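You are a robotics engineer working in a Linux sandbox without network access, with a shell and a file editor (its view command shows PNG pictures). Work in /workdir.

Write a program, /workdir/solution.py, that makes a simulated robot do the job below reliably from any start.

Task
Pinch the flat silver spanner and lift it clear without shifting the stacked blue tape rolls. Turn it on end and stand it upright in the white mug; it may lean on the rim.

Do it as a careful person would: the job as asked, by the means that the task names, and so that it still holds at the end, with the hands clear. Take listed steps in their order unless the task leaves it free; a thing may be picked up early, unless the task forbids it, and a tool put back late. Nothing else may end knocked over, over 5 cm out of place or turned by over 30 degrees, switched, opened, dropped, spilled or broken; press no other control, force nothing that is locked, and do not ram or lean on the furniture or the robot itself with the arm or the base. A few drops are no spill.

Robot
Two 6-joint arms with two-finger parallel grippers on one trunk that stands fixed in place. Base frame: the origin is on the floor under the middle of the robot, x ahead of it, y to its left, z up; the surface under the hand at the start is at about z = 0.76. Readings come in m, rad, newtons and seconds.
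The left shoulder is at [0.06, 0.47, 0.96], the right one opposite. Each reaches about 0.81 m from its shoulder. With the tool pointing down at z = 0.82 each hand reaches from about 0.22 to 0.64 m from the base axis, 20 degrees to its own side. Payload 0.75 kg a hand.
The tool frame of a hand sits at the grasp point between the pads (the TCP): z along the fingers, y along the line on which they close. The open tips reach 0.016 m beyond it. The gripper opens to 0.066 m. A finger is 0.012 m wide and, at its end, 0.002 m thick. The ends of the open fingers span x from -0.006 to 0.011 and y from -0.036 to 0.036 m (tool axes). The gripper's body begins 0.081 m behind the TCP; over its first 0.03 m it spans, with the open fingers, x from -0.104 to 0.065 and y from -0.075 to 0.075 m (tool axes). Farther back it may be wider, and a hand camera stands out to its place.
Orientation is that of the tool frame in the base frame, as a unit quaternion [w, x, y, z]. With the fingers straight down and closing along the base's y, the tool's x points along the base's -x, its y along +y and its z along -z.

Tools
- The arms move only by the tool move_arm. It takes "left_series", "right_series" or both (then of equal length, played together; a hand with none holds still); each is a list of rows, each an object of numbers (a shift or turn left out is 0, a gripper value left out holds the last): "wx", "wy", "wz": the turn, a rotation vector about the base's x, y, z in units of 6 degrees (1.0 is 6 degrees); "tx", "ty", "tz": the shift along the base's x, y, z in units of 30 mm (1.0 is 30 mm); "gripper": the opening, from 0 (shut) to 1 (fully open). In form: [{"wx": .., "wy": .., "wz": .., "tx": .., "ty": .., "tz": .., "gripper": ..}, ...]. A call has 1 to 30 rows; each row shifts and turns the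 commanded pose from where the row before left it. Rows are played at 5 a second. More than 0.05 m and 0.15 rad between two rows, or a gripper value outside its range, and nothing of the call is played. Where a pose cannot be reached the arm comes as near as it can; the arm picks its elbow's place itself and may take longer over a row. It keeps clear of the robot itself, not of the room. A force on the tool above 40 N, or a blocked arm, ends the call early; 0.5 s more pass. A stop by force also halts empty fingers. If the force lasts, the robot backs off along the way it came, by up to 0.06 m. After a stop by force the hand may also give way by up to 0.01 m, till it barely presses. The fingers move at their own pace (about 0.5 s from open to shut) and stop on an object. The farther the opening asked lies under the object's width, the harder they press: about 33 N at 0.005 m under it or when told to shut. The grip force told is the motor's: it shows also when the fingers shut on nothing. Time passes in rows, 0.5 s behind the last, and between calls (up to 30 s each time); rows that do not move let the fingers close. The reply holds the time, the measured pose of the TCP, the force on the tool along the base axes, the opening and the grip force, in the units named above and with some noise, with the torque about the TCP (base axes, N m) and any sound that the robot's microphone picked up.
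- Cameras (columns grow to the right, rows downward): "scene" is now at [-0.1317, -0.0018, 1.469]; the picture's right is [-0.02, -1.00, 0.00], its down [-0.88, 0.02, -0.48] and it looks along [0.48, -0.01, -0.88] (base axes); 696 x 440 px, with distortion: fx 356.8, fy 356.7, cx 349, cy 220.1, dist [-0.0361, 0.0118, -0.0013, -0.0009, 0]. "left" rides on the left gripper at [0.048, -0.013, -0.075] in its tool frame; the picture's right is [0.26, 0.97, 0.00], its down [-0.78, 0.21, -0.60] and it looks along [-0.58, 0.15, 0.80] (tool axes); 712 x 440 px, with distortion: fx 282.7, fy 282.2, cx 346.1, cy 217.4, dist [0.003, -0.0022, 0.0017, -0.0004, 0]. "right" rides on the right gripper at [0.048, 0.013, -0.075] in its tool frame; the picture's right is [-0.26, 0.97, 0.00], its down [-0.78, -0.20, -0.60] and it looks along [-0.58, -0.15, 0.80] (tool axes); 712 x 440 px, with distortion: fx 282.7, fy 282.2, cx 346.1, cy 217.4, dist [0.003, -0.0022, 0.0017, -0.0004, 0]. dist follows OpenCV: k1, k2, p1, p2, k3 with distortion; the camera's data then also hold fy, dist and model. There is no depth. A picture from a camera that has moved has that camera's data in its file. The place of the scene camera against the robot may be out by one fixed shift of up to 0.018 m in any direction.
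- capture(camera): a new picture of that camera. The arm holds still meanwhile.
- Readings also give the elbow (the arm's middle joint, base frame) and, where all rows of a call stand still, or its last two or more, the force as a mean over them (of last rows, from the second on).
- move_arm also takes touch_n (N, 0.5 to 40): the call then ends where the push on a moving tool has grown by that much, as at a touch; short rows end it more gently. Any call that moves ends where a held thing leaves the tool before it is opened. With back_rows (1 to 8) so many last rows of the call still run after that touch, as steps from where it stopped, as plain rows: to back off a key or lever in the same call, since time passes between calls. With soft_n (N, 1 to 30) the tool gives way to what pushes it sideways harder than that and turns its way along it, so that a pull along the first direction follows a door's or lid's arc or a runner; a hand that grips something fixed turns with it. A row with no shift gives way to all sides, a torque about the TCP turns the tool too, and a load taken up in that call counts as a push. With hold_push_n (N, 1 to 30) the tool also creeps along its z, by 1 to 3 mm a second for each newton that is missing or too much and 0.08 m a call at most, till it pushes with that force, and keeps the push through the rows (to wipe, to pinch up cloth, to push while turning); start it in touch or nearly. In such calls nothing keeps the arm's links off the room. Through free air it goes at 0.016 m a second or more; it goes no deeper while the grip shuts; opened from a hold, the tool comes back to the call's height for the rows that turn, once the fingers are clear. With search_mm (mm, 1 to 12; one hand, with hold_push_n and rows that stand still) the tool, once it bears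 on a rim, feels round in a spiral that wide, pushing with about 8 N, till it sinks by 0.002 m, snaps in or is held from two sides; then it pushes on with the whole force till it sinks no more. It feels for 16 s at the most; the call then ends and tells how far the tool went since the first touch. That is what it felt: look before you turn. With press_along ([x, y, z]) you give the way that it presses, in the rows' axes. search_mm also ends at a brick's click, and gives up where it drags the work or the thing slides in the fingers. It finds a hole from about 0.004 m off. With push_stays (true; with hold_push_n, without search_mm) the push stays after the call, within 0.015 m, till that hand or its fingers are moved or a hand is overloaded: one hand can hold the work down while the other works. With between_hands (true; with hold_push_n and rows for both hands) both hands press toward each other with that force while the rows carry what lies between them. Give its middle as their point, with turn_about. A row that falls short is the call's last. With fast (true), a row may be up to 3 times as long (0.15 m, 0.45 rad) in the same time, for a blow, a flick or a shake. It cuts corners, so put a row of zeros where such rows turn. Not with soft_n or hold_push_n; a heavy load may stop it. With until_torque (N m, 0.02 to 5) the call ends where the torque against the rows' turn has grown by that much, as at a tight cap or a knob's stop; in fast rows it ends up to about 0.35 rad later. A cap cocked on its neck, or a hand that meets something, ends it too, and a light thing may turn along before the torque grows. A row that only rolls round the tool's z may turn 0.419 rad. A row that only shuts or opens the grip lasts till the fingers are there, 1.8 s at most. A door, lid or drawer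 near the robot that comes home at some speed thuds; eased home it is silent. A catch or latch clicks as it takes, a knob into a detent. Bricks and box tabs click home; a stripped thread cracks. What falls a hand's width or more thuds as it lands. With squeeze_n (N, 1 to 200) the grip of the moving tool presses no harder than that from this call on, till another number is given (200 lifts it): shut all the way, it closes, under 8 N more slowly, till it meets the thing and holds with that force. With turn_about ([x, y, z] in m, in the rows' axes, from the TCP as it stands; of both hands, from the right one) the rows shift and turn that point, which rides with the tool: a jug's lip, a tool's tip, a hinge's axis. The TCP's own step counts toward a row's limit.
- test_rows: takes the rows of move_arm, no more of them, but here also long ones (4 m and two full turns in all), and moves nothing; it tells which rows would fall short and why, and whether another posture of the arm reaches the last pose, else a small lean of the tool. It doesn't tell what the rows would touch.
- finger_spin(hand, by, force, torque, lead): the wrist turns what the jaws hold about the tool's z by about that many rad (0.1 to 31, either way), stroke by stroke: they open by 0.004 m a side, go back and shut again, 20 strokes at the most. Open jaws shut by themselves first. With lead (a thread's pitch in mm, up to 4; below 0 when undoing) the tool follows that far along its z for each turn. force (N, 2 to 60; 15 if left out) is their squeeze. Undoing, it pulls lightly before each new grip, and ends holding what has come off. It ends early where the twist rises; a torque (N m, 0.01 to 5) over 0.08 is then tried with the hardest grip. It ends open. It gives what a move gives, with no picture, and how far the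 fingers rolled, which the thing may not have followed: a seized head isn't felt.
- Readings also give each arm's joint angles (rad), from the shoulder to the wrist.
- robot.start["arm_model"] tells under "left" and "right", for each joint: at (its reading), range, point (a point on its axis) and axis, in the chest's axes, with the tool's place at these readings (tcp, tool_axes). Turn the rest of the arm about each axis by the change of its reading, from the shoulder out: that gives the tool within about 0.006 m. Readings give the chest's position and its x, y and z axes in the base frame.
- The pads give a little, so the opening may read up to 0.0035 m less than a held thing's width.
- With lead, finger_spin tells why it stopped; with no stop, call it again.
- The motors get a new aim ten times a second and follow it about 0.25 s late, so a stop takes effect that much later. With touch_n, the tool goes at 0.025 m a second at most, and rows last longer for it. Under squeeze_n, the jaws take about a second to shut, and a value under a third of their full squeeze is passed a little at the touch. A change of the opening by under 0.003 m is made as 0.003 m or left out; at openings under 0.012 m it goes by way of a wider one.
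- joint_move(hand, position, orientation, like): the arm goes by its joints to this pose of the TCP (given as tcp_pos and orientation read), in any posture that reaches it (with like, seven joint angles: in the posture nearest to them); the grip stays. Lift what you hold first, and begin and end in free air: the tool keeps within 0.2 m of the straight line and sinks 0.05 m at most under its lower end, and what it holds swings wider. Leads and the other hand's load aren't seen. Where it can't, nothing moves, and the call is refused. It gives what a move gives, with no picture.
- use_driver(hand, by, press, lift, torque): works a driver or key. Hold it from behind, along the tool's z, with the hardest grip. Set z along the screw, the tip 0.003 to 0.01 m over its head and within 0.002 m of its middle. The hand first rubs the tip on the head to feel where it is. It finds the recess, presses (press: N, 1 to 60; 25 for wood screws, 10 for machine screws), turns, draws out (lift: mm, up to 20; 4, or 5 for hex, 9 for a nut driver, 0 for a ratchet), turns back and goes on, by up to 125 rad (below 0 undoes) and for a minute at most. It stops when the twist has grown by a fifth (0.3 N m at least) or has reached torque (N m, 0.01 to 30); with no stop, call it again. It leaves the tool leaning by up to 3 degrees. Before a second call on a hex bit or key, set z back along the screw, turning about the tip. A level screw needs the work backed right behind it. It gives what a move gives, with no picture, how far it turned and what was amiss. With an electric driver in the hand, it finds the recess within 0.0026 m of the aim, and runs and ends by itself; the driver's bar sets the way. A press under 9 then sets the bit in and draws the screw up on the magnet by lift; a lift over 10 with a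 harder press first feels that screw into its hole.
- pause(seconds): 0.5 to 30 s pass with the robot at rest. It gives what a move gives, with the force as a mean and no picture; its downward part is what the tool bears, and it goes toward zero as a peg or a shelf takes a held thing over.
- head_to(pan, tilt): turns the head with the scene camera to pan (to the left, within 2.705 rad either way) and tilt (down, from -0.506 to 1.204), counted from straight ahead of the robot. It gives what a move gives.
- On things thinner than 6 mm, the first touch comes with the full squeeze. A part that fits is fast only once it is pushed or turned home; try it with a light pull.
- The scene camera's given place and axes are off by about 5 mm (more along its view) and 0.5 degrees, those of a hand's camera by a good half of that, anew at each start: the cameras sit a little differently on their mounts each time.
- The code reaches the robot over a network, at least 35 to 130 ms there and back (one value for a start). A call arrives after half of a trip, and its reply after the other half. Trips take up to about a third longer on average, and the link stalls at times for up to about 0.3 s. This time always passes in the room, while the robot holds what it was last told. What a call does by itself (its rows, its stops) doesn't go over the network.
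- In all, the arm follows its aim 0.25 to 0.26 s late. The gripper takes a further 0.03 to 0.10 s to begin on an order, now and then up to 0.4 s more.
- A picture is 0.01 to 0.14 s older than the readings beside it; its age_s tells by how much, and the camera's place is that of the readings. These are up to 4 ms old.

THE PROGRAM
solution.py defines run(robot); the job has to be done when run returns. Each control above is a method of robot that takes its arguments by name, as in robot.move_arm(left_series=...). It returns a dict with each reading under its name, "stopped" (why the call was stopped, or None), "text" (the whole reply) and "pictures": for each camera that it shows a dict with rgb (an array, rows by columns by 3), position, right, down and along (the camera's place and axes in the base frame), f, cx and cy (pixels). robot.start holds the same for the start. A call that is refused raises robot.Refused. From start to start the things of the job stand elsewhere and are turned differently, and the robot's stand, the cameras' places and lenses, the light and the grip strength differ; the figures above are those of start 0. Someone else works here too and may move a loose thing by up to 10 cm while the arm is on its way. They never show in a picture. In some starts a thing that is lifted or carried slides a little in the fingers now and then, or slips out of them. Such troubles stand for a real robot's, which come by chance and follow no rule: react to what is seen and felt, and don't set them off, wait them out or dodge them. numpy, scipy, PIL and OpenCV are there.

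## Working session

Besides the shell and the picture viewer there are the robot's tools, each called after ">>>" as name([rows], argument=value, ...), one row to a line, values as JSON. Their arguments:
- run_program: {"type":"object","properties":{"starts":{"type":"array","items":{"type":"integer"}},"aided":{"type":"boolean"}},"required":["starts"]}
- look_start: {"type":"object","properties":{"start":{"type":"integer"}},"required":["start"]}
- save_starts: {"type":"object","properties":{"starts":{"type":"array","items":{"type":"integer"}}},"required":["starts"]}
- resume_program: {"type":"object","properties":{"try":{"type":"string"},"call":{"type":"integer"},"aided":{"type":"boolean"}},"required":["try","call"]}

Start 0 reads:
time: 0.0
left_tcp_pos: [0.2654, 0.1168, 1.0663]
left_orientation: [-0.004, 0.001, 1.0, 0.006]
left_wrist_force: [0.2, 0.2, 1.0]
left_wrist_torque: [0.03, 0.0, -0.01]
left_grip_width: 0.066
left_grasp_force: 0.1
left_joint angles: [1.044, 0.18, 0.0, 1.321, 0.0, 1.656, 1.042]
left_elbow: [0.1159, 0.373, 1.245]
right_tcp_pos: [0.3279, -0.1335, 1.041]
right_orientation: [-0.003, -0.001, 1.0, -0.003]
right_wrist_force: [-0.2, 0.9, -0.3]
right_wrist_torque: [0.0, 0.0, 0.0]
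right_grip_width: 0.066
right_grasp_force: 0.1
right_joint angles: [0.899, 0.251, 0.0, 1.304, 0.002, 1.597, 0.894]
right_elbow: [0.1419, -0.367, 1.2362]
chest position: [-0.0, -0.0001, 0.96]
chest axes: [[1.0, -0.0002, 0.0], [0.0002, 1.0, 0.0], [0.0, 0.0, 1.0]]
head pan, tilt: [-0.024, 1.072]
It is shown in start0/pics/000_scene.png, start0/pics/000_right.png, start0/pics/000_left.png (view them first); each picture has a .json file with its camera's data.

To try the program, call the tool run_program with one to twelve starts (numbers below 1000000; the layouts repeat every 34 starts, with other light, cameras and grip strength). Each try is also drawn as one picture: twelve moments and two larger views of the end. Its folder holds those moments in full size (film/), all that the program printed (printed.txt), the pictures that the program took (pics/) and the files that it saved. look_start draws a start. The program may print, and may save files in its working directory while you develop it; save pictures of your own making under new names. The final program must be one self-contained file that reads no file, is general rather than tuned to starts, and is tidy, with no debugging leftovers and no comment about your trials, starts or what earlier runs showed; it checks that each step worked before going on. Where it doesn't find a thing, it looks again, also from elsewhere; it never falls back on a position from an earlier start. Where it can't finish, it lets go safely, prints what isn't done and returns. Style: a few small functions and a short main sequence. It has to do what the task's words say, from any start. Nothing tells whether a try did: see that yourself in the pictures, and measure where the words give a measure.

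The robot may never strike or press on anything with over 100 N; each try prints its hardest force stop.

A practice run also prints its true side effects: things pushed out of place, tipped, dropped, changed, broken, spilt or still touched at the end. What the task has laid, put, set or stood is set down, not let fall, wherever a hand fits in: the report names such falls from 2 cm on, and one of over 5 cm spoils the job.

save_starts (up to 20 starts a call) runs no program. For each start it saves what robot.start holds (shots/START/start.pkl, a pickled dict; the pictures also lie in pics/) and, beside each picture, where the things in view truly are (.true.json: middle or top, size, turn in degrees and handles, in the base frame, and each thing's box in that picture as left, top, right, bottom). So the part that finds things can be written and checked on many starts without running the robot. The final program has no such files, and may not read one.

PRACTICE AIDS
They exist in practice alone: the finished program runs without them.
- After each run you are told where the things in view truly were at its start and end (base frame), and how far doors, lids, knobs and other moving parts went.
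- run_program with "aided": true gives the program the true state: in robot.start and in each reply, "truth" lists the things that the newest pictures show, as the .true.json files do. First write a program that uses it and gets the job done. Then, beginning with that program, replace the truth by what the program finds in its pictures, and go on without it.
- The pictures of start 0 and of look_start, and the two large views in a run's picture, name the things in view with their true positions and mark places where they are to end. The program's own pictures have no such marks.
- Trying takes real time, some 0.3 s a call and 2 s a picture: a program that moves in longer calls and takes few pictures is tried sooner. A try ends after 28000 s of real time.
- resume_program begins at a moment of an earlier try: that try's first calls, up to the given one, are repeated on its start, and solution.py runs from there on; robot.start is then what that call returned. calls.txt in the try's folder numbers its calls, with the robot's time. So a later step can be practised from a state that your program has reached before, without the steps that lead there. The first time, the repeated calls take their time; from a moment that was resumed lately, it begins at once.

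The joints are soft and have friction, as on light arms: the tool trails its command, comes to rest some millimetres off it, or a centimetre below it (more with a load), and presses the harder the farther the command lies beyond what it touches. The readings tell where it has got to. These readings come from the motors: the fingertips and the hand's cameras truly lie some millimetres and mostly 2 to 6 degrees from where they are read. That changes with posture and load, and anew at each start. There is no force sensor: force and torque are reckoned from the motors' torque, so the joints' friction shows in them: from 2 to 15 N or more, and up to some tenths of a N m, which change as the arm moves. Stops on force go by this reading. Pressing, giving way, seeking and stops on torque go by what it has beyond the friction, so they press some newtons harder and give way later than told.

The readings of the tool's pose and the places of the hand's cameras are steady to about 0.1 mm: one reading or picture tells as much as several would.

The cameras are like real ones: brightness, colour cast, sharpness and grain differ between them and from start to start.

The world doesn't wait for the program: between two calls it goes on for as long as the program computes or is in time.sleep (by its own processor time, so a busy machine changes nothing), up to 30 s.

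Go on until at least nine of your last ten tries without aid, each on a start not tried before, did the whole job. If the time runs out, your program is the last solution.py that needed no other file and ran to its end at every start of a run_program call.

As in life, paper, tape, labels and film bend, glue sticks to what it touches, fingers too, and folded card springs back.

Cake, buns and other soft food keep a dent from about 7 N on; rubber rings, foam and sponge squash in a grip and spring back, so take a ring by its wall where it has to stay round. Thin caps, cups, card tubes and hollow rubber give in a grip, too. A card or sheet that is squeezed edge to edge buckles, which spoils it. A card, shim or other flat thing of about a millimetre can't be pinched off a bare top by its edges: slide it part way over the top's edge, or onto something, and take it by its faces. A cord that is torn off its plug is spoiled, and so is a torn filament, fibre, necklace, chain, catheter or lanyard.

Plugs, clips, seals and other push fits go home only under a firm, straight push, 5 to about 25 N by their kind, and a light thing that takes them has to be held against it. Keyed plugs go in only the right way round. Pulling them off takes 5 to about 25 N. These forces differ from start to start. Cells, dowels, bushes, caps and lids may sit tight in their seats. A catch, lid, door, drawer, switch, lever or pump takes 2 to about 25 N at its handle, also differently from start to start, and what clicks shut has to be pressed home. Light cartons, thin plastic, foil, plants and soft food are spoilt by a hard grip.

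```bash
cd /workdir; ls -laR . | head -50; cat start0/pics/*.json; nproc; python3 -c "import cv2, scipy, numpy; print(cv2.__version__, scipy.__version__, numpy.__version__)"
```

```text
.:
total 16
drwxr-xr-x  4 agent agent 4096 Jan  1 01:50 .
drwxr-xr-x 22 root  root  4096 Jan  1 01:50 ..
drwxr-xr-x  2 agent agent 4096 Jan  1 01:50 pics
drwxr-xr-x  3 agent agent 4096 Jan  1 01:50 start0

./pics:
total 8
drwxr-xr-x 2 agent agent 4096 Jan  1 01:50 .
drwxr-xr-x 4 agent agent 4096 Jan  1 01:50 ..

./start0:
total 12
drwxr-xr-x 3 agent agent 4096 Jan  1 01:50 .
drwxr-xr-x 4 agent agent 4096 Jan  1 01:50 ..
drwxr-xr-x 2 agent agent 4096 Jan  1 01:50 pics

./start0/pics:
total 1284
drwxr-xr-x 2 agent agent   4096 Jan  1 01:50 .
drwxr-xr-x 3 agent agent   4096 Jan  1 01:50 ..
-rw-r--r-- 1 agent agent    275 Jan  1  1970 000_left.json
-rw-r--r-- 1 agent agent 430065 Jan  1  1970 000_left.png
-rw-r--r-- 1 agent agent    278 Jan  1  1970 000_right.json
-rw-r--r-- 1 agent agent 480984 Jan  1  1970 000_right.png
-rw-r--r-- 1 agent agent    279 Jan  1  1970 000_scene.json
-rw-r--r-- 1 agent agent 377784 Jan  1  1970 000_scene.png
{"position": [0.2177, 0.1044, 1.1407], "right": [-0.2517, 0.9677, 0.0137], "down": [0.7798, 0.1944, 0.595], "along": [0.5731, 0.1605, -0.8036], "f": 282.7, "cx": 346.1, "cy": 217.4, "fy": 282.2, "dist": [0.003, -0.0022, 0.0017, -0.0004, 0], "model": "radial", "age_s": 0.025}{"position": [0.2795, -0.1201, 1.1153], "right": [0.2556, 0.9668, -0.0077], "down": [0.7791, -0.2012, 0.5938], "along": [0.5724, -0.1577, -0.8046], "f": 282.7, "cx": 346.1, "cy": 217.4, "fy": 282.2, "dist": [0.003, -0.0022, 0.0017, -0.0004, 0], "model": "radial", "age_s": 0.05}{"position": [-0.1317, -0.0018, 1.469], "right": [-0.0242, -0.9997, 0.0], "down": [-0.8777, 0.0212, -0.4787], "along":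 [0.4785, -0.0116, -0.878], "f": 356.8, "cx": 349.0, "cy": 220.1, "fy": 356.7, "dist": [-0.0361, 0.0118, -0.0013, -0.0009, 0], "model": "radial", "age_s": 0.022}2
4.12.0 1.16.1 2.3.5
```

View /workdir/start0/pics/000_scene.png

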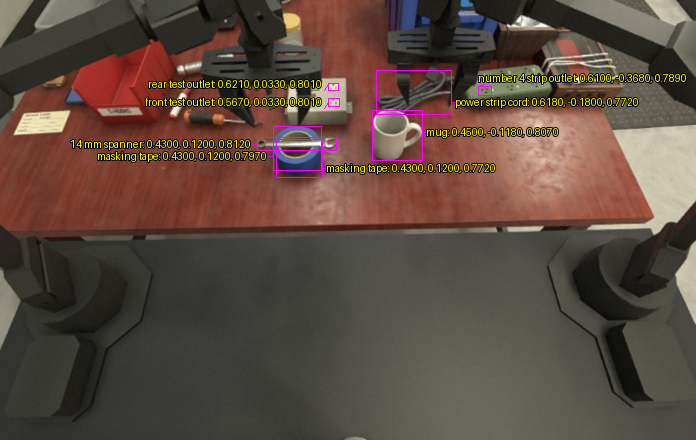

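View /workdir/start0/pics/000_right.png

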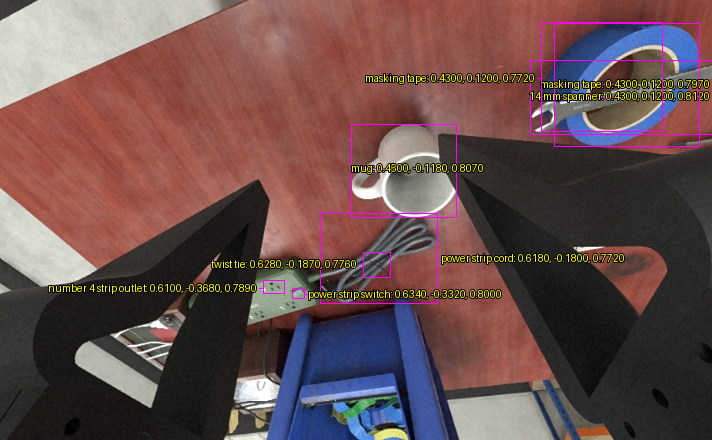

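View /workdir/start0/pics/000_left.png

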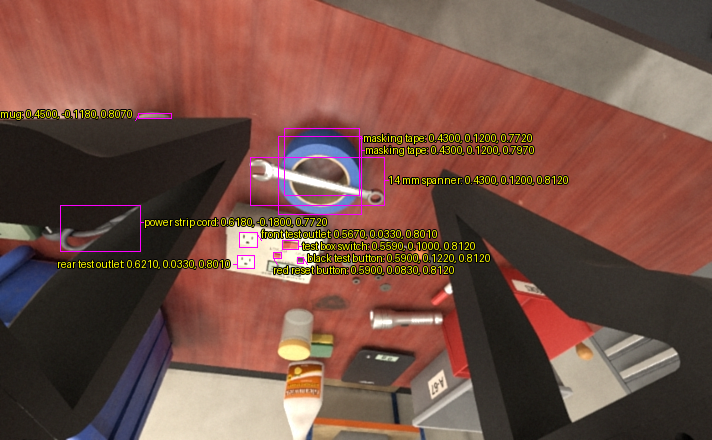

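>>> save_starts(starts=[0,1,2,3,4,5,6,7,8,9,10,11,12,13,14,15,16,17,18,19])

```text
shots/0: start.pkl, pics/000_scene.true.json, pics/000_right.true.json, pics/000_left.true.json
shots/1: start.pkl, pics/000_scene.true.json, pics/000_right.true.json, pics/000_left.true.json
shots/2: start.pkl, pics/000_scene.true.json, pics/000_right.true.json, pics/000_left.true.json
shots/3: start.pkl, pics/000_scene.true.json, pics/000_right.true.json, pics/000_left.true.json
shots/4: start.pkl, pics/000_scene.true.json, pics/000_right.true.json, pics/000_left.true.json
shots/5: start.pkl, pics/000_scene.true.json, pics/000_right.true.json, pics/000_left.true.json
shots/6: start.pkl, pics/000_scene.true.json, pics/000_right.true.json, pics/000_left.true.json
shots/7: start.pkl, pics/000_scene.true.json, pics/000_right.true.json, pics/000_left.true.json
shots/8: start.pkl, pics/000_scene.true.json, pics/000_right.true.json, pics/000_left.true.json
shots/9: start.pkl, pics/000_scene.true.json, pics/000_right.true.json, pics/000_left.true.json
shots/10: start.pkl, pics/000_scene.true.json, pics/000_right.true.json, pics/000_left.true.json
shots/11: start.pkl, pics/000_scene.true.json, pics/000_right.true.json, pics/000_left.true.json
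shots/12: start.pkl, pics/000_scene.true.json, pics/000_right.true.json, pics/000_left.true.json
shots/13: start.pkl, pics/000_scene.true.json, pics/000_right.true.json, pics/000_left.true.json
shots/14: start.pkl, pics/000_scene.true.json, pics/000_right.true.json, pics/000_left.true.json
shots/15: start.pkl, pics/000_scene.true.json, pics/000_right.true.json, pics/000_left.true.json
shots/16: start.pkl, pics/000_scene.true.json, pics/000_right.true.json, pics/000_left.true.json
shots/17: start.pkl, pics/000_scene.true.json, pics/000_right.true.json, pics/000_left.true.json
shots/18: start.pkl, pics/000_scene.true.json, pics/000_right.true.json, pics/000_left.true.json
shots/19: start.pkl, pics/000_scene.true.json, pics/000_right.true.json, pics/000_left.true.json
```

>>> save_starts(starts=[20,21,22,23,24,25,26,27,28,29,30,31,32,33,34,35,36,37,38,39])

```text
shots/20: start.pkl, pics/000_scene.true.json, pics/000_right.true.json, pics/000_left.true.json
shots/21: start.pkl, pics/000_scene.true.json, pics/000_right.true.json, pics/000_left.true.json
shots/22: start.pkl, pics/000_scene.true.json, pics/000_right.true.json, pics/000_left.true.json
shots/23: start.pkl, pics/000_scene.true.json, pics/000_right.true.json, pics/000_left.true.json
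shots/24: start.pkl, pics/000_scene.true.json, pics/000_right.true.json, pics/000_left.true.json
shots/25: start.pkl, pics/000_scene.true.json, pics/000_right.true.json, pics/000_left.true.json
shots/26: start.pkl, pics/000_scene.true.json, pics/000_right.true.json, pics/000_left.true.json
shots/27: start.pkl, pics/000_scene.true.json, pics/000_right.true.json, pics/000_left.true.json
shots/28: start.pkl, pics/000_scene.true.json, pics/000_right.true.json, pics/000_left.true.json
shots/29: start.pkl, pics/000_scene.true.json, pics/000_right.true.json, pics/000_left.true.json
shots/30: start.pkl, pics/000_scene.true.json, pics/000_right.true.json, pics/000_left.true.json
shots/31: start.pkl, pics/000_scene.true.json, pics/000_right.true.json, pics/000_left.true.json
shots/32: start.pkl, pics/000_scene.true.json, pics/000_right.true.json, pics/000_left.true.json
shots/33: start.pkl, pics/000_scene.true.json, pics/000_right.true.json, pics/000_left.true.json
shots/34: start.pkl, pics/000_scene.true.json, pics/000_right.true.json, pics/000_left.true.json
shots/35: start.pkl, pics/000_scene.true.json, pics/000_right.true.json, pics/000_left.true.json
shots/36: start.pkl, pics/000_scene.true.json, pics/000_right.true.json, pics/000_left.true.json
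shots/37: start.pkl, pics/000_scene.true.json, pics/000_right.true.json, pics/000_left.true.json
shots/38: start.pkl, pics/000_scene.true.json, pics/000_right.true.json, pics/000_left.true.json
shots/39: start.pkl, pics/000_scene.true.json, pics/000_right.true.json, pics/000_left.true.json
```

```bash
cd /workdir; ls -R shots/0; cat shots/0/pics/000_scene.true.json; echo; python3 -c "
import pickle
d=pickle.load(open('shots/0/start.pkl','rb'))
for k,v in d.items():
    if k=='pictures':
        for c,p in v.items():
            print(c,{a:(b if a!='rgb' else b.shape) for a,b in p.items()})
    else: print(k,':',v)
"
```

```text
shots/0:
pics
start.pkl

shots/0/pics:
000_left.json
000_left.png
000_left.true.json
000_right.json
000_right.png
000_right.true.json
000_scene.json
000_scene.png
000_scene.true.json
{"time_s": 0.0, "things": [{"name": "14 mm spanner", "centre": [0.43, 0.12, 0.812], "size": [0.184, 0.032, 0.01], "yaw": -90.0, "tilt": 2, "foot_top_z": [0.807, 0.818], "handles": [[0.429, 0.119, 0.812]], "box": [257, 137, 336, 150]}, {"name": "mug", "centre": [0.45, -0.118, 0.807], "size": [0.116, 0.078, 0.095], "yaw": -90.0, "tilt": 0, "foot_top_z": [0.76, 0.855], "handles": [[0.45, -0.172, 0.815]], "box": [372, 110, 422, 160]}, {"name": "masking tape", "centre": [0.43, 0.12, 0.797], "size": [0.112, 0.112, 0.025], "yaw": -90.0, "tilt": 0, "foot_top_z": [0.785, 0.81], "box": [273, 126, 321, 170]}, {"name": "masking tape", "centre": [0.43, 0.12, 0.772], "size": [0.112, 0.112, 0.025], "yaw": -90.0, "tilt": 0, "foot_top_z": [0.76, 0.785], "box": [276, 139, 322, 177]}, {"name": "front test outlet", "centre": [0.567, 0.033, 0.801], "moves": "slides", "axis": [0.0, 0.0, -1.0], "now": -0.0, "shut_open": [0.0, 0.0], "box": [328, 98, 339, 106]}, {"name": "test box switch",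 "centre": [0.559, 0.1, 0.812], "handles": [[0.559, 0.092, 0.816]], "moves": "turns", "axis": [1.0, 0.0, 0.0], "pivot": [0.559, 0.1, 0.811], "now": -12.0, "shut_open": [-12.0, 12.0]}, {"name": "power strip cord", "centre": [0.618, -0.18, 0.772], "corners": [[0.69, -0.265, 0.793], [0.611, -0.085, 0.767], [0.541, -0.104, 0.764], [0.629, -0.29, 0.776]], "top_z": 0.793, "box": [376, 70, 451, 114]}, {"name": "twist tie", "centre": [0.628, -0.187, 0.776], "corners": [[0.651, -0.173, 0.788], [0.649, -0.172, 0.791], [0.607, -0.205, 0.769], [0.607, -0.205, 0.769]], "top_z": 0.791}, {"name": "red reset button", "centre": [0.59, 0.083, 0.812], "handles": [[0.59, 0.083, 0.814]], "moves": "slides", "axis": [0.0, 0.0, -1.0], "now": -0.0, "shut_open": [0.0, 0.002]}, {"name": "black test button", "centre": [0.59, 0.122, 0.812], "handles": [[0.59, 0.122, 0.814]], "moves": "slides", "axis": [0.0, 0.0, -1.0], "now": -0.0, "shut_open": [0.0, 0.002]}, {"name": "rear test outlet", "centre": [0.621, 0.033, 0.801], "moves": "slides", "axis": [0.0, 0.0, -1.0], "now": -0.0, "shut_open": [0.0, 0.0], "box": [328, 83, 338, 90]}, {"name": "power strip switch", "centre": [0.634, -0.332, 0.8], "handles": [[0.635, -0.338, 0.804]], "moves": "turns", "axis": [0.99, 0.14, 0.0], "pivot": [0.634, -0.333, 0.799], "now": -12.0, "shut_open": [-12.0, 12.0]}, {"name": "number 4 strip outlet", "centre": [0.61, -0.368, 0.789], "moves": "slides", "axis": [0.0, 0.0, -1.0], "now": -0.0, "shut_open": [0.0, 0.0], "box": [478, 86, 491, 95]}]}
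stopped : None
text : time: 0.0
left_tcp_pos: [0.2654, 0.1168, 1.0663]
left_orientation: [-0.004, 0.001, 1.0, 0.006]
left_wrist_force: [0.2, 0.2, 1.0]
left_wrist_torque: [0.03, 0.0, -0.01]
left_grip_width: 0.066
left_grasp_force: 0.1
left_joint angles: [1.044, 0.18, 0.0, 1.321, 0.0, 1.656, 1.042]
left_elbow: [0.1159, 0.373, 1.245]
right_tcp_pos: [0.3279, -0.1335, 1.041]
right_orientation: [-0.003, -0.001, 1.0, -0.003]
right_wrist_force: [-0.2, 0.9, -0.3]
right_wrist_torque: [0.0, 0.0, 0.0]
right_grip_width: 0.066
right_grasp_force: 0.1
right_joint angles: [0.899, 0.251, 0.0, 1.304, 0.002, 1.597, 0.894]
right_elbow: [0.1419, -0.367, 1.2362]
chest position: [-0.0, -0.0001, 0.96]
chest axes: [[1.0, -0.0002, 0.0], [0.0002, 1.0, 0.0], [0.0, 0.0, 1.0]]
head pan, tilt: [-0.024, 1.072]
time : 0.0
left_tcp_pos : [0.2654, 0.1168, 1.0663]
left_orientation : [-0.004, 0.001, 1.0, 0.006]
left_wrist_force : [0.2, 0.2, 1.0]
left_wrist_torque : [0.03, 0.0, -0.01]
left_grip_width : 0.066
left_grasp_force : 0.1
left_joint angles : [1.044, 0.18, 0.0, 1.321, 0.0, 1.656, 1.042]
left_elbow : [0.1159, 0.373, 1.245]
right_tcp_pos : [0.3279, -0.1335, 1.041]
right_orientation : [-0.003, -0.001, 1.0, -0.003]
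right_wrist_force : [-0.2, 0.9, -0.3]
right_wrist_torque : [0.0, 0.0, 0.0]
right_grip_width : 0.066
right_grasp_force : 0.1
right_joint angles : [0.899, 0.251, 0.0, 1.304, 0.002, 1.597, 0.894]
right_elbow : [0.1419, -0.367, 1.2362]
chest position : [-0.0, -0.0001, 0.96]
chest axes : [[1.0, -0.0002, 0.0], [0.0002, 1.0, 0.0], [0.0, 0.0, 1.0]]
head pan, tilt : [-0.024, 1.072]
scene {'position': array([-0.1317, -0.0018,  1.469 ]), 'right': array([-0.0242, -0.9997,  0.    ]), 'down': array([-0.8777,  0.0212, -0.4787]), 'along': array([ 0.4785, -0.0116, -0.878 ]), 'f': 356.8, 'cx': 349.0, 'cy': 220.1, 'fy': 356.7, 'dist': array([-0.0361,  0.0118, -0.0013, -0.0009,  0.    ]), 'model': 'radial', 'age_s': 0.022, 'rgb': (440, 696, 3)}
right {'position': array([ 0.2795, -0.1201,  1.1153]), 'right': array([ 0.2556,  0.9668, -0.0077]), 'down': array([ 0.7791, -0.2012,  0.5938]), 'along': array([ 0.5724, -0.1577, -0.8046]), 'f': 282.7, 'cx': 346.1, 'cy': 217.4, 'fy': 282.2, 'dist': array([ 0.003 , -0.0022,  0.0017, -0.0004,  0.    ]), 'model': 'radial', 'age_s': 0.05, 'rgb': (440, 712, 3)}
left {'position': array([0.2177, 0.1044, 1.1407]), 'right': array([-0.2517,  0.9677,  0.0137]), 'down': array([0.7798, 0.1944, 0.595 ]), 'along': array([ 0.5731,  0.1605, -0.8036]), 'f': 282.7, 'cx': 346.1, 'cy': 217.4, 'fy': 282.2, 'dist': array([ 0.003 , -0.0022,  0.0017, -0.0004,  0.    ]), 'model': 'radial', 'age_s': 0.025, 'rgb': (440, 712, 3)}
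arm_model : {'left': {'at': [1.04388, 0.1789, 0.0, 1.32069, 0.00087, 1.65614, 1.04126], 'range': [[-3.05433, 3.05433], [-1.81514, 1.22173], [0.0, 0.0], [0.03491, 3.10669], [-3.05433, 3.05433], [-1.8326, 2.19911], [-3.05433, 3.05433]], 'point': [[0.06, 0.47, -0.0481], [0.06, 0.47, 0.0], [0.06, 0.47, 0.0], [0.1163, 0.3732, 0.2846], [0.2166, 0.2008, 0.2988], [0.2668, 0.1146, 0.3059], [0.266, 0.1158, 0.2012]], 'axis': [[0.0, 0.0, -1.0], [0.8643, 0.5029, 0.0], [0.0, 0.0, 0.0], [0.8643, 0.5029, 0.0], [-0.5016, 0.8622, -0.0711], [0.8644, 0.5029, -0.0008], [0.0078, -0.0118, 0.9999]], 'slides': [False, False, False, False, False, False, False], 'tcp': [0.2653, 0.1169, 0.1062], 'tool_axes': [[-1.0, 0.0019, 0.0071], [0.002, 0.9999, 0.0118], [-0.007, 0.0118, -0.9999]]}, 'right': {'at': [0.89797, 0.25133, 0.0, 1.30359, 0.0014, 1.59733, 0.89448], 'range': [[-3.05433, 3.05433], [-1.81514, 1.22173], [0.0, 0.0], [0.03491, 3.10669], [-3.05433, 3.05433], [-1.8326, 2.19911], [-3.05433, 3.05433]], 'point': [[0.06, -0.47, -0.048], [0.06, -0.47, 0.0], [0.06, -0.47, 0.0], [0.1424, -0.3666, 0.2758], [0.2671, -0.2102, 0.279], [0.3294, -0.132, 0.2806], [0.3285, -0.1327, 0.1758]], 'axis': [[0.0, 0.0, 1.0], [-0.7821, 0.6232, 0.0], [0.0, 0.0, 0.0], [-0.7821, 0.6232, 0.0], [0.6231, 0.782, 0.0159], [-0.7821, 0.6232, 0.0015], [-0.0078, -0.0074, -0.9999]], 'slides': [False, False, False, False, False, False, False], 'tcp': [0.3279, -0.1334, 0.0808], 'tool_axes': [[-1.0, -0.0027, 0.007], [-0.0028, 1.0, -0.0074], [-0.007, -0.0074, -0.9999]]}}
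```

```bash
cd /workdir; cat > tab.py <<'E'
import json,pickle,numpy as np
for s in range(40):
    T={}
    for c in ['scene','left','right']:
        for t in json.load(open(f'shots/{s}/pics/000_{c}.true.json'))['things']:
            T.setdefault(t['name'],{})[tuple(t['centre'])]=t
    d=pickle.load(open(f'shots/{s}/start.pkl','rb'))
    sp=[t for n in T if 'spanner' in n for t in T[n].values()]
    o=f'{s:2d} '
    for t in sp: o+=f"{t['name']} {t['centre']} {t['size']} y{t['yaw']} t{t['tilt']} {t['foot_top_z']}|"
    for t in T.get('mug',{}).values(): o+=f" mug {t['centre']} {t['size']} y{t['yaw']} {t['foot_top_z']}|"
    for t in T.get('masking tape',{}).values(): o+=f" tp {t['centre']} {t['size'][1:]}"
    print(o)
    if s<3: print(list(T))
E
python3 tab.py
python3 - <<'E'
import pickle,numpy as np,cv2
for k in range(2):
    ims=[]
    for s in range(k*12,k*12+12):
        d=pickle.load(open(f'/workdir/shots/{s}/start.pkl','rb'))
        im=d['pictures']['scene']['rgb'][:260,:,::-1].copy()
        im=cv2.resize(im,(696,260))
        cv2.putText(im,str(s),(5,250),0,0.8,(0,255,255),2)
        ims.append(im)
        print(s,d['left_tcp_pos'],d['right_tcp_pos'],d['head pan, tilt'],d['pictures']['scene']['position'],d['pictures']['scene']['rgb'].shape,d['pictures']['left']['rgb'].shape,d['pictures']['left']['f'])
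    cv2.imwrite(f'/workdir/m{k}.png',np.vstack([np.hstack(ims[i:i+2]) for i in range(0,12,2)]))
E
```

```text
 0 14 mm spanner [0.43, 0.12, 0.812] [0.184, 0.032, 0.01] y-90.0 t2 [0.807, 0.818]| mug [0.45, -0.118, 0.807] [0.116, 0.078, 0.095] y-90.0 [0.76, 0.855]| tp [0.43, 0.12, 0.797] [0.112, 0.025] tp [0.43, 0.12, 0.772] [0.112, 0.025]
['14 mm spanner', 'mug', 'masking tape', 'front test outlet', 'test box switch', 'power strip cord', 'twist tie', 'red reset button', 'black test button', 'rear test outlet', 'power strip switch', 'number 4 strip outlet']
0 [0.2654, 0.1168, 1.0663] [0.3279, -0.1335, 1.041] [-0.024, 1.072] [-0.1317 -0.0018  1.469 ] (440, 696, 3) (440, 712, 3) 282.7
1 [0.3328, 0.1219, 1.0403] [0.3379, -0.1036, 0.9995] [0.178, 0.712] [-0.1078  0.0178  1.5011] (440, 696, 3) (440, 712, 3) 282.7
2 [0.376, 0.3468, 1.0194] [0.2888, -0.0256, 1.0386] [0.148, 0.953] [-0.1229  0.0126  1.4785] (440, 696, 3) (440, 712, 3) 282.7
3 [0.3723, 0.1908, 0.9969] [0.345, -0.0792, 1.021] [0.38, 0.812] [-0.1189  0.0354  1.4913] (440, 696, 3) (440, 712, 3) 282.7
4 [0.3659, 0.2032, 1.0048] [0.2731, -0.0964, 1.0755] [0.255, 0.833] [-0.1165  0.0236  1.4892] (440, 696, 3) (440, 712, 3) 282.7
5 [0.3143, 0.1629, 1.0445] [0.3262, -0.1385, 1.0284] [0.241, 1.093] [-0.1356  0.0175  1.4675] (440, 696, 3) (440, 712, 3) 282.7
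6 [0.3594, 0.2137, 1.0214] [0.3319, -0.1237, 1.0489] [0.372, 0.77] [-0.1162  0.0355  1.4954] (440, 696, 3) (440, 712, 3) 282.7
7 [0.3289, 0.1321, 1.0548] [0.3194, -0.1532, 1.0634] [-0.33, 0.932] [-0.1252 -0.028   1.4803] (440, 696, 3) (440, 712, 3) 282.7
8 [0.3629, 0.2079, 0.9868] [0.3169, -0.1587, 1.048] [-0.178, 0.937] [-0.1222 -0.0152  1.4799] (440, 696, 3) (440, 712, 3) 282.7
9 [0.3778, 0.1787, 0.9923] [0.3322, -0.1222, 1.0146] [0.126, 0.995] [-0.1259  0.0103  1.4751] (440, 696, 3) (440, 712, 3) 282.7
10 [0.2816, 0.071, 1.0648] [0.3411, -0.3024, 1.057] [0.017, 1.178] [-1.4120e-01  1.2000e-03  1.4615e+00] (440, 696, 3) (440, 712, 3) 282.7
11 [0.3672, 0.2013, 1.0316] [0.3349, -0.1142, 1.0218] [0.428, 1.08] [-0.1392  0.0309  1.4683] (440, 696, 3) (440, 712, 3) 282.7
12 [0.346, 0.0757, 1.032] [0.3058, -0.1792, 1.072] [-0.101, 0.752] [-0.109  -0.0099  1.497 ] (440, 696, 3) (440, 712, 3) 282.7
13 [0.3751, 0.1861, 0.9778] [0.3931, -0.141, 0.9524] [-0.171, 0.901] [-0.1194 -0.0152  1.4832] (440, 696, 3) (440, 712, 3) 282.7
14 [0.3101, 0.1708, 1.0508] [0.3224, -0.147, 1.0175] [0.333, 0.927] [-0.1249  0.0284  1.4807] (440, 696, 3) (440, 712, 3) 282.7
15 [0.3952, 0.1359, 0.9517] [0.3737, -0.1881, 0.9966] [0.129, 0.71] [-0.1069  0.0129  1.5013] (440, 696, 3) (440, 712, 3) 282.7
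16 [0.3187, 0.1553, 1.0688] [0.3765, -0.1822, 0.9881] [0.079, 0.997] [-0.1257  0.0063  1.4749] (440, 696, 3) (440, 712, 3) 282.7
17 [0.4253, 0.2914, 1.0467] [0.2828, -0.064, 1.0767] [0.377, 0.717] [-0.1135  0.037   1.5005] (440, 696, 3) (440, 712, 3) 282.7
18 [0.3899, 0.1509, 0.9803] [0.3241, -0.1421, 1.0479] [-0.089, 0.738] [-0.1081 -0.0087  1.4983] (440, 696, 3) (440, 712, 3) 282.7
19 [0.3189, 0.1534, 1.0393] [0.3262, -0.1377, 1.0385] [0.468, 0.859] [-0.125   0.0415  1.487 ] (440, 696, 3) (440, 712, 3) 282.7
20 [0.284, 0.0589, 1.067] [0.3557, -0.2194, 1.0267] [-0.124, 0.653] [-0.104  -0.0127  1.5071] (440, 696, 3) (440, 712, 3) 282.7
21 [0.3409, 0.096, 1.0223] [0.3583, -0.2147, 1.0269] [-0.042, 0.991] [-0.1251 -0.0034  1.4753] (440, 696, 3) (440, 712, 3) 282.7
22 [0.3341, 0.1179, 1.0176] [0.3728, -0.1896, 1.0113] [0.361, 0.951] [-0.1273  0.0302  1.4788] (440, 696, 3) (440, 712, 3) 282.7
23 [0.3428, 0.2404, 1.0577] [0.2816, -0.0714, 1.0804] [0.494, 0.77] [-0.1212  0.0462  1.4953] (440, 696, 3) (440, 712, 3) 282.7Traceback (most recent call last):
  File "/workdir/tab.py", line 6, in <module>
    T.setdefault(t['name'],{})[tuple(t['centre'])]=t
                                     ~^^^^^^^^^^
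KeyError: 'centre'
```

View /workdir/m0.png

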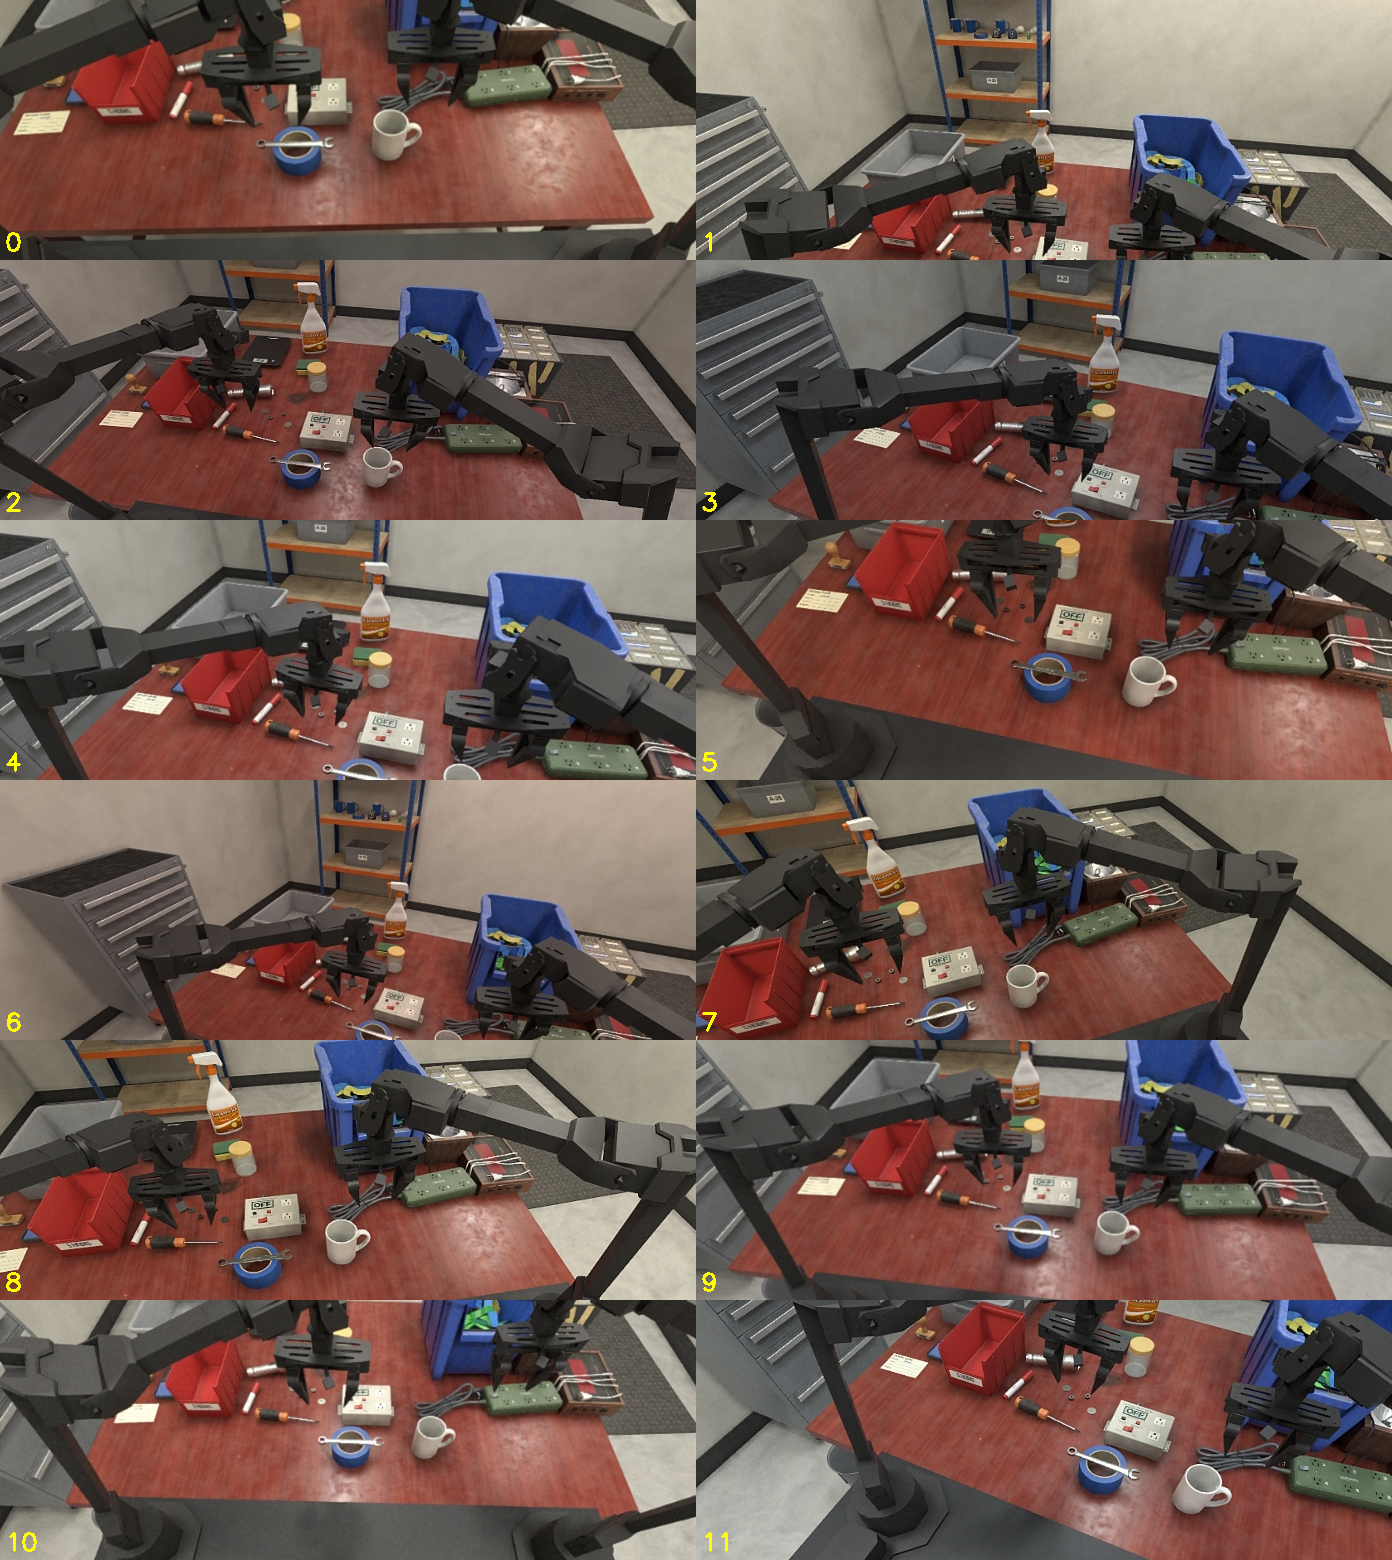

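```bash
cd /workdir; cat > tab.py <<'E'
import json,pickle,numpy as np
names=set()
for s in range(40):
    T={}
    for c in ['scene','left','right']:
        for t in json.load(open(f'shots/{s}/pics/000_{c}.true.json'))['things']:
            names.add(t['name'])
            if 'centre' in t: T.setdefault(t['name'],{})[tuple(t['centre'])]=t
    d=pickle.load(open(f'shots/{s}/start.pkl','rb'))
    sp=[t for n in T if 'spanner' in n for t in T[n].values()]
    o=f'{s:2d} '
    for t in sp: o+=f"{t['name'][:2]} {t['centre']} {t['size']} y{t['yaw']} t{t['tilt']} {t['foot_top_z']}|"
    for t in T.get('mug',{}).values(): o+=f" mug {t['centre']} {t['size']} y{t['yaw']} {t['foot_top_z'][0]}|"
    for t in T.get('masking tape',{}).values(): o+=f" tp {t['centre']} {t['size'][1]}"
    print(o, d['pictures']['scene']['f'])
print(names)
E
python3 tab.py
```

```text
 0 14 [0.43, 0.12, 0.812] [0.184, 0.032, 0.01] y-90.0 t2 [0.807, 0.818]| mug [0.45, -0.118, 0.807] [0.116, 0.078, 0.095] y-90.0 0.76| tp [0.43, 0.12, 0.797] 0.112 tp [0.43, 0.12, 0.772] 0.112 356.8
 1 14 [0.38, 0.12, 0.812] [0.184, 0.032, 0.01] y-90.0 t2 [0.807, 0.818]| mug [0.4, -0.118, 0.807] [0.116, 0.078, 0.095] y-90.0 0.76| tp [0.38, 0.12, 0.797] 0.112 tp [0.38, 0.12, 0.772] 0.112 318.3
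 2 14 [0.38, 0.22, 0.812] [0.184, 0.032, 0.01] y-90.0 t2 [0.807, 0.818]| mug [0.4, -0.018, 0.807] [0.116, 0.078, 0.095] y-90.0 0.76| tp [0.38, 0.22, 0.797] 0.112 tp [0.38, 0.22, 0.772] 0.112 291.6
 3 14 [0.38, 0.17, 0.812] [0.184, 0.032, 0.01] y-90.0 t2 [0.807, 0.818]| mug [0.4, -0.068, 0.807] [0.116, 0.078, 0.095] y-90.0 0.76| tp [0.38, 0.17, 0.797] 0.112 tp [0.38, 0.17, 0.772] 0.112 361.7
 4 14 [0.38, 0.12, 0.812] [0.184, 0.032, 0.01] y-90.0 t2 [0.807, 0.818]| mug [0.4, -0.118, 0.807] [0.116, 0.078, 0.095] y-90.0 0.76| tp [0.38, 0.12, 0.797] 0.112 tp [0.38, 0.12, 0.772] 0.112 353.0
 5 14 [0.38, 0.12, 0.812] [0.184, 0.032, 0.01] y-90.0 t2 [0.807, 0.818]| mug [0.4, -0.118, 0.807] [0.116, 0.078, 0.095] y-90.0 0.76| tp [0.38, 0.12, 0.797] 0.112 tp [0.38, 0.12, 0.772] 0.112 352.4
 6 14 [0.43, 0.17, 0.812] [0.184, 0.032, 0.01] y-90.0 t2 [0.807, 0.818]| mug [0.45, -0.068, 0.807] [0.116, 0.078, 0.095] y-90.0 0.76| tp [0.43, 0.17, 0.797] 0.112 tp [0.43, 0.17, 0.772] 0.112 274.6
 7 14 [0.38, 0.07, 0.812] [0.184, 0.032, 0.01] y-90.0 t2 [0.807, 0.818]| mug [0.4, -0.168, 0.807] [0.116, 0.078, 0.095] y-90.0 0.76| tp [0.38, 0.07, 0.797] 0.112 tp [0.38, 0.07, 0.772] 0.112 318.5
 8 14 [0.38, 0.12, 0.812] [0.184, 0.032, 0.01] y-90.0 t2 [0.807, 0.818]| mug [0.4, -0.118, 0.807] [0.116, 0.078, 0.095] y-90.0 0.76| tp [0.38, 0.12, 0.797] 0.112 tp [0.38, 0.12, 0.772] 0.112 327.2
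 9 14 [0.38, 0.12, 0.812] [0.184, 0.032, 0.01] y-90.0 t2 [0.807, 0.818]| mug [0.4, -0.118, 0.807] [0.116, 0.078, 0.095] y-90.0 0.76| tp [0.38, 0.12, 0.797] 0.112 tp [0.38, 0.12, 0.772] 0.112 310.6
10 14 [0.38, 0.02, 0.812] [0.184, 0.032, 0.01] y-90.0 t2 [0.807, 0.818]| mug [0.4, -0.218, 0.807] [0.116, 0.078, 0.095] y-90.0 0.76| tp [0.38, 0.02, 0.797] 0.112 tp [0.38, 0.02, 0.772] 0.112 280.9
11 14 [0.38, 0.12, 0.812] [0.184, 0.032, 0.01] y-90.0 t2 [0.807, 0.818]| mug [0.4, -0.118, 0.807] [0.116, 0.078, 0.095] y-90.0 0.76| tp [0.38, 0.12, 0.797] 0.112 tp [0.38, 0.12, 0.772] 0.112 343.6
12 14 [0.38, 0.07, 0.812] [0.184, 0.032, 0.01] y-90.0 t2 [0.807, 0.818]| mug [0.4, -0.168, 0.807] [0.116, 0.078, 0.095] y-90.0 0.76| tp [0.38, 0.07, 0.797] 0.112 tp [0.38, 0.07, 0.772] 0.112 366.2
13 14 [0.48, 0.12, 0.812] [0.184, 0.032, 0.01] y-90.0 t2 [0.807, 0.818]| mug [0.5, -0.118, 0.807] [0.116, 0.078, 0.095] y-90.0 0.76| tp [0.48, 0.12, 0.797] 0.112 tp [0.48, 0.12, 0.772] 0.112 304.1
14 14 [0.38, 0.12, 0.812] [0.184, 0.032, 0.01] y-90.0 t2 [0.807, 0.818]| mug [0.4, -0.118, 0.807] [0.116, 0.078, 0.095] y-90.0 0.76| tp [0.38, 0.12, 0.797] 0.112 tp [0.38, 0.12, 0.772] 0.112 300.8
15 14 [0.38, 0.12, 0.812] [0.184, 0.032, 0.01] y-90.0 t2 [0.807, 0.818]| mug [0.4, -0.118, 0.807] [0.116, 0.078, 0.095] y-90.0 0.76| tp [0.38, 0.12, 0.797] 0.112 tp [0.38, 0.12, 0.772] 0.112 274.7
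16 14 [0.38, 0.12, 0.812] [0.184, 0.032, 0.01] y-90.0 t2 [0.807, 0.818]| mug [0.4, -0.118, 0.807] [0.116, 0.078, 0.095] y-90.0 0.76| tp [0.38, 0.12, 0.797] 0.112 tp [0.38, 0.12, 0.772] 0.112 297.8
17 14 [0.43, 0.17, 0.812] [0.184, 0.032, 0.01] y-90.0 t2 [0.807, 0.818]| mug [0.45, -0.068, 0.807] [0.116, 0.078, 0.095] y-90.0 0.76| tp [0.43, 0.17, 0.797] 0.112 tp [0.43, 0.17, 0.772] 0.112 314.3
18 14 [0.38, 0.12, 0.812] [0.184, 0.032, 0.01] y-90.0 t2 [0.807, 0.818]| mug [0.4, -0.118, 0.807] [0.116, 0.078, 0.095] y-90.0 0.76| tp [0.38, 0.12, 0.797] 0.112 tp [0.38, 0.12, 0.772] 0.112 339.9
19 14 [0.38, 0.12, 0.812] [0.184, 0.032, 0.01] y-90.0 t2 [0.807, 0.818]| mug [0.4, -0.118, 0.807] [0.116, 0.078, 0.095] y-90.0 0.76| tp [0.38, 0.12, 0.797] 0.112 tp [0.38, 0.12, 0.772] 0.112 321.6
20 14 [0.48, 0.02, 0.812] [0.184, 0.032, 0.01] y-90.0 t2 [0.807, 0.818]| mug [0.5, -0.218, 0.807] [0.116, 0.078, 0.095] y-90.0 0.76| tp [0.48, 0.02, 0.797] 0.112 tp [0.48, 0.02, 0.772] 0.112 359.0
21 14 [0.43, 0.07, 0.812] [0.184, 0.032, 0.01] y-90.0 t2 [0.807, 0.818]| mug [0.45, -0.168, 0.807] [0.116, 0.078, 0.095] y-90.0 0.76| tp [0.43, 0.07, 0.797] 0.112 tp [0.43, 0.07, 0.772] 0.112 377.2
22 14 [0.38, 0.12, 0.812] [0.184, 0.032, 0.01] y-90.0 t2 [0.807, 0.818]| mug [0.4, -0.118, 0.807] [0.116, 0.078, 0.095] y-90.0 0.76| tp [0.38, 0.12, 0.797] 0.112 tp [0.38, 0.12, 0.772] 0.112 355.4
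23 14 [0.38, 0.17, 0.812] [0.184, 0.032, 0.01] y-90.0 t2 [0.807, 0.818]| mug [0.4, -0.068, 0.807] [0.116, 0.078, 0.095] y-90.0 0.76| tp [0.38, 0.17, 0.797] 0.112 tp [0.38, 0.17, 0.772] 0.112 342.4
24 14 [0.38, 0.12, 0.812] [0.184, 0.032, 0.01] y-90.0 t2 [0.807, 0.818]| mug [0.4, -0.118, 0.807] [0.116, 0.078, 0.095] y-90.0 0.76| tp [0.38, 0.12, 0.797] 0.112 tp [0.38, 0.12, 0.772] 0.112 358.5
25 14 [0.43, 0.12, 0.812] [0.184, 0.032, 0.01] y-90.0 t2 [0.807, 0.818]| mug [0.45, -0.118, 0.807] [0.116, 0.078, 0.095] y-90.0 0.76| tp [0.43, 0.12, 0.797] 0.112 tp [0.43, 0.12, 0.772] 0.112 335.7
26 14 [0.38, 0.12, 0.812] [0.184, 0.032, 0.01] y-90.0 t2 [0.807, 0.818]| mug [0.4, -0.118, 0.807] [0.116, 0.078, 0.095] y-90.0 0.76| tp [0.38, 0.12, 0.797] 0.112 tp [0.38, 0.12, 0.772] 0.112 291.2
27 14 [0.38, 0.12, 0.812] [0.184, 0.032, 0.01] y-90.0 t2 [0.807, 0.818]| mug [0.4, -0.118, 0.807] [0.116, 0.078, 0.095] y-90.0 0.76| tp [0.38, 0.12, 0.797] 0.112 tp [0.38, 0.12, 0.772] 0.112 340.3
28 14 [0.38, 0.12, 0.812] [0.184, 0.032, 0.01] y-90.0 t2 [0.807, 0.818]| mug [0.4, -0.118, 0.807] [0.116, 0.078, 0.095] y-90.0 0.76| tp [0.38, 0.12, 0.797] 0.112 tp [0.38, 0.12, 0.772] 0.112 286.7
29 14 [0.48, 0.02, 0.812] [0.184, 0.032, 0.01] y-90.0 t2 [0.807, 0.818]| mug [0.5, -0.218, 0.807] [0.116, 0.078, 0.095] y-90.0 0.76| tp [0.48, 0.02, 0.797] 0.112 tp [0.48, 0.02, 0.772] 0.112 372.8
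30 14 [0.43, 0.17, 0.812] [0.184, 0.032, 0.01] y-90.0 t2 [0.807, 0.818]| mug [0.45, -0.068, 0.807] [0.116, 0.078, 0.095] y-90.0 0.76| tp [0.43, 0.17, 0.797] 0.112 tp [0.43, 0.17, 0.772] 0.112 278.8
31 14 [0.48, 0.12, 0.812] [0.184, 0.032, 0.01] y-90.0 t2 [0.807, 0.818]| mug [0.5, -0.118, 0.807] [0.116, 0.078, 0.095] y-90.0 0.76| tp [0.48, 0.12, 0.797] 0.112 tp [0.48, 0.12, 0.772] 0.112 293.2
32 14 [0.43, 0.12, 0.812] [0.184, 0.032, 0.01] y-90.0 t2 [0.807, 0.818]| mug [0.45, -0.118, 0.807] [0.116, 0.078, 0.095] y-90.0 0.76| tp [0.43, 0.12, 0.797] 0.112 tp [0.43, 0.12, 0.772] 0.112 295.4
33 14 [0.43, 0.12, 0.812] [0.184, 0.032, 0.01] y-90.0 t2 [0.807, 0.818]| mug [0.45, -0.118, 0.807] [0.116, 0.078, 0.095] y-90.0 0.76| tp [0.43, 0.12, 0.797] 0.112 tp [0.43, 0.12, 0.772] 0.112 318.0
34 14 [0.43, 0.12, 0.812] [0.184, 0.032, 0.01] y-90.0 t2 [0.807, 0.818]| mug [0.45, -0.118, 0.807] [0.116, 0.078, 0.095] y-90.0 0.76| tp [0.43, 0.12, 0.797] 0.112 tp [0.43, 0.12, 0.772] 0.112 272.9
35 14 [0.38, 0.12, 0.812] [0.184, 0.032, 0.01] y-90.0 t2 [0.807, 0.818]| mug [0.4, -0.118, 0.807] [0.116, 0.078, 0.095] y-90.0 0.76| tp [0.38, 0.12, 0.797] 0.112 tp [0.38, 0.12, 0.772] 0.112 280.3
36 14 [0.38, 0.22, 0.812] [0.184, 0.032, 0.01] y-90.0 t2 [0.807, 0.818]| mug [0.4, -0.018, 0.807] [0.116, 0.078, 0.095] y-90.0 0.76| tp [0.38, 0.22, 0.797] 0.112 tp [0.38, 0.22, 0.772] 0.112 283.2
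37 14 [0.38, 0.17, 0.812] [0.184, 0.032, 0.01] y-90.0 t2 [0.807, 0.818]| mug [0.4, -0.068, 0.807] [0.116, 0.078, 0.095] y-90.0 0.76| tp [0.38, 0.17, 0.797] 0.112 tp [0.38, 0.17, 0.772] 0.112 281.7
38 14 [0.38, 0.12, 0.812] [0.184, 0.032, 0.01] y-90.0 t2 [0.807, 0.818]| mug [0.4, -0.118, 0.807] [0.116, 0.078, 0.095] y-90.0 0.76| tp [0.38, 0.12, 0.797] 0.112 tp [0.38, 0.12, 0.772] 0.112 334.0
39 14 [0.38, 0.12, 0.812] [0.184, 0.032, 0.01] y-90.0 t2 [0.807, 0.818]| mug [0.4, -0.118, 0.807] [0.116, 0.078, 0.095] y-90.0 0.76| tp [0.38, 0.12, 0.797] 0.112 tp [0.38, 0.12, 0.772] 0.112 311.4
{'power strip cord', 'marker pen', 'cross screwdriver', 'masking tape', 'power strip switch', 'number 4 strip outlet', 'red reset button', 'twist tie', 'power strip plug', 'black test button', 'rear test outlet', 'steel nut', 'number 1 strip outlet', 'steel washer', 'front test outlet', 'mug', 'test box switch', '14 mm spanner'}
```

```bash
cd /workdir; python3 - <<'E'
import pickle,numpy as np,cv2,json
ims=[]
for s in range(0,40):
    d=pickle.load(open(f'/workdir/shots/{s}/start.pkl','rb'))
    T=json.load(open(f'shots/{s}/pics/000_left.true.json'))['things']
    b=[t.get('box') for t in T if 'spanner' in t['name']]
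    if not b or b[0] is None: continue
    b=b[0]
    cx,cy=(b[0]+b[2])//2,(b[1]+b[3])//2
    im=d['pictures']['left']['rgb'][:,:,::-1]
    im=cv2.copyMakeBorder(im,200,200,200,200,0)
    c=im[cy+200-75:cy+200+75,cx+200-115:cx+200+115]
    c=cv2.resize(c,None,fx=2,fy=2,interpolation=cv2.INTER_CUBIC)
    cv2.putText(c,str(s),(5,25),0,0.8,(0,255,255),2)
    ims.append(c)
ims=ims[:15]
cv2.imwrite('m0.png',np.vstack([np.hstack(ims[i:i+3]) for i in range(0,15,3)]))
E
```

```text
(no output)
```

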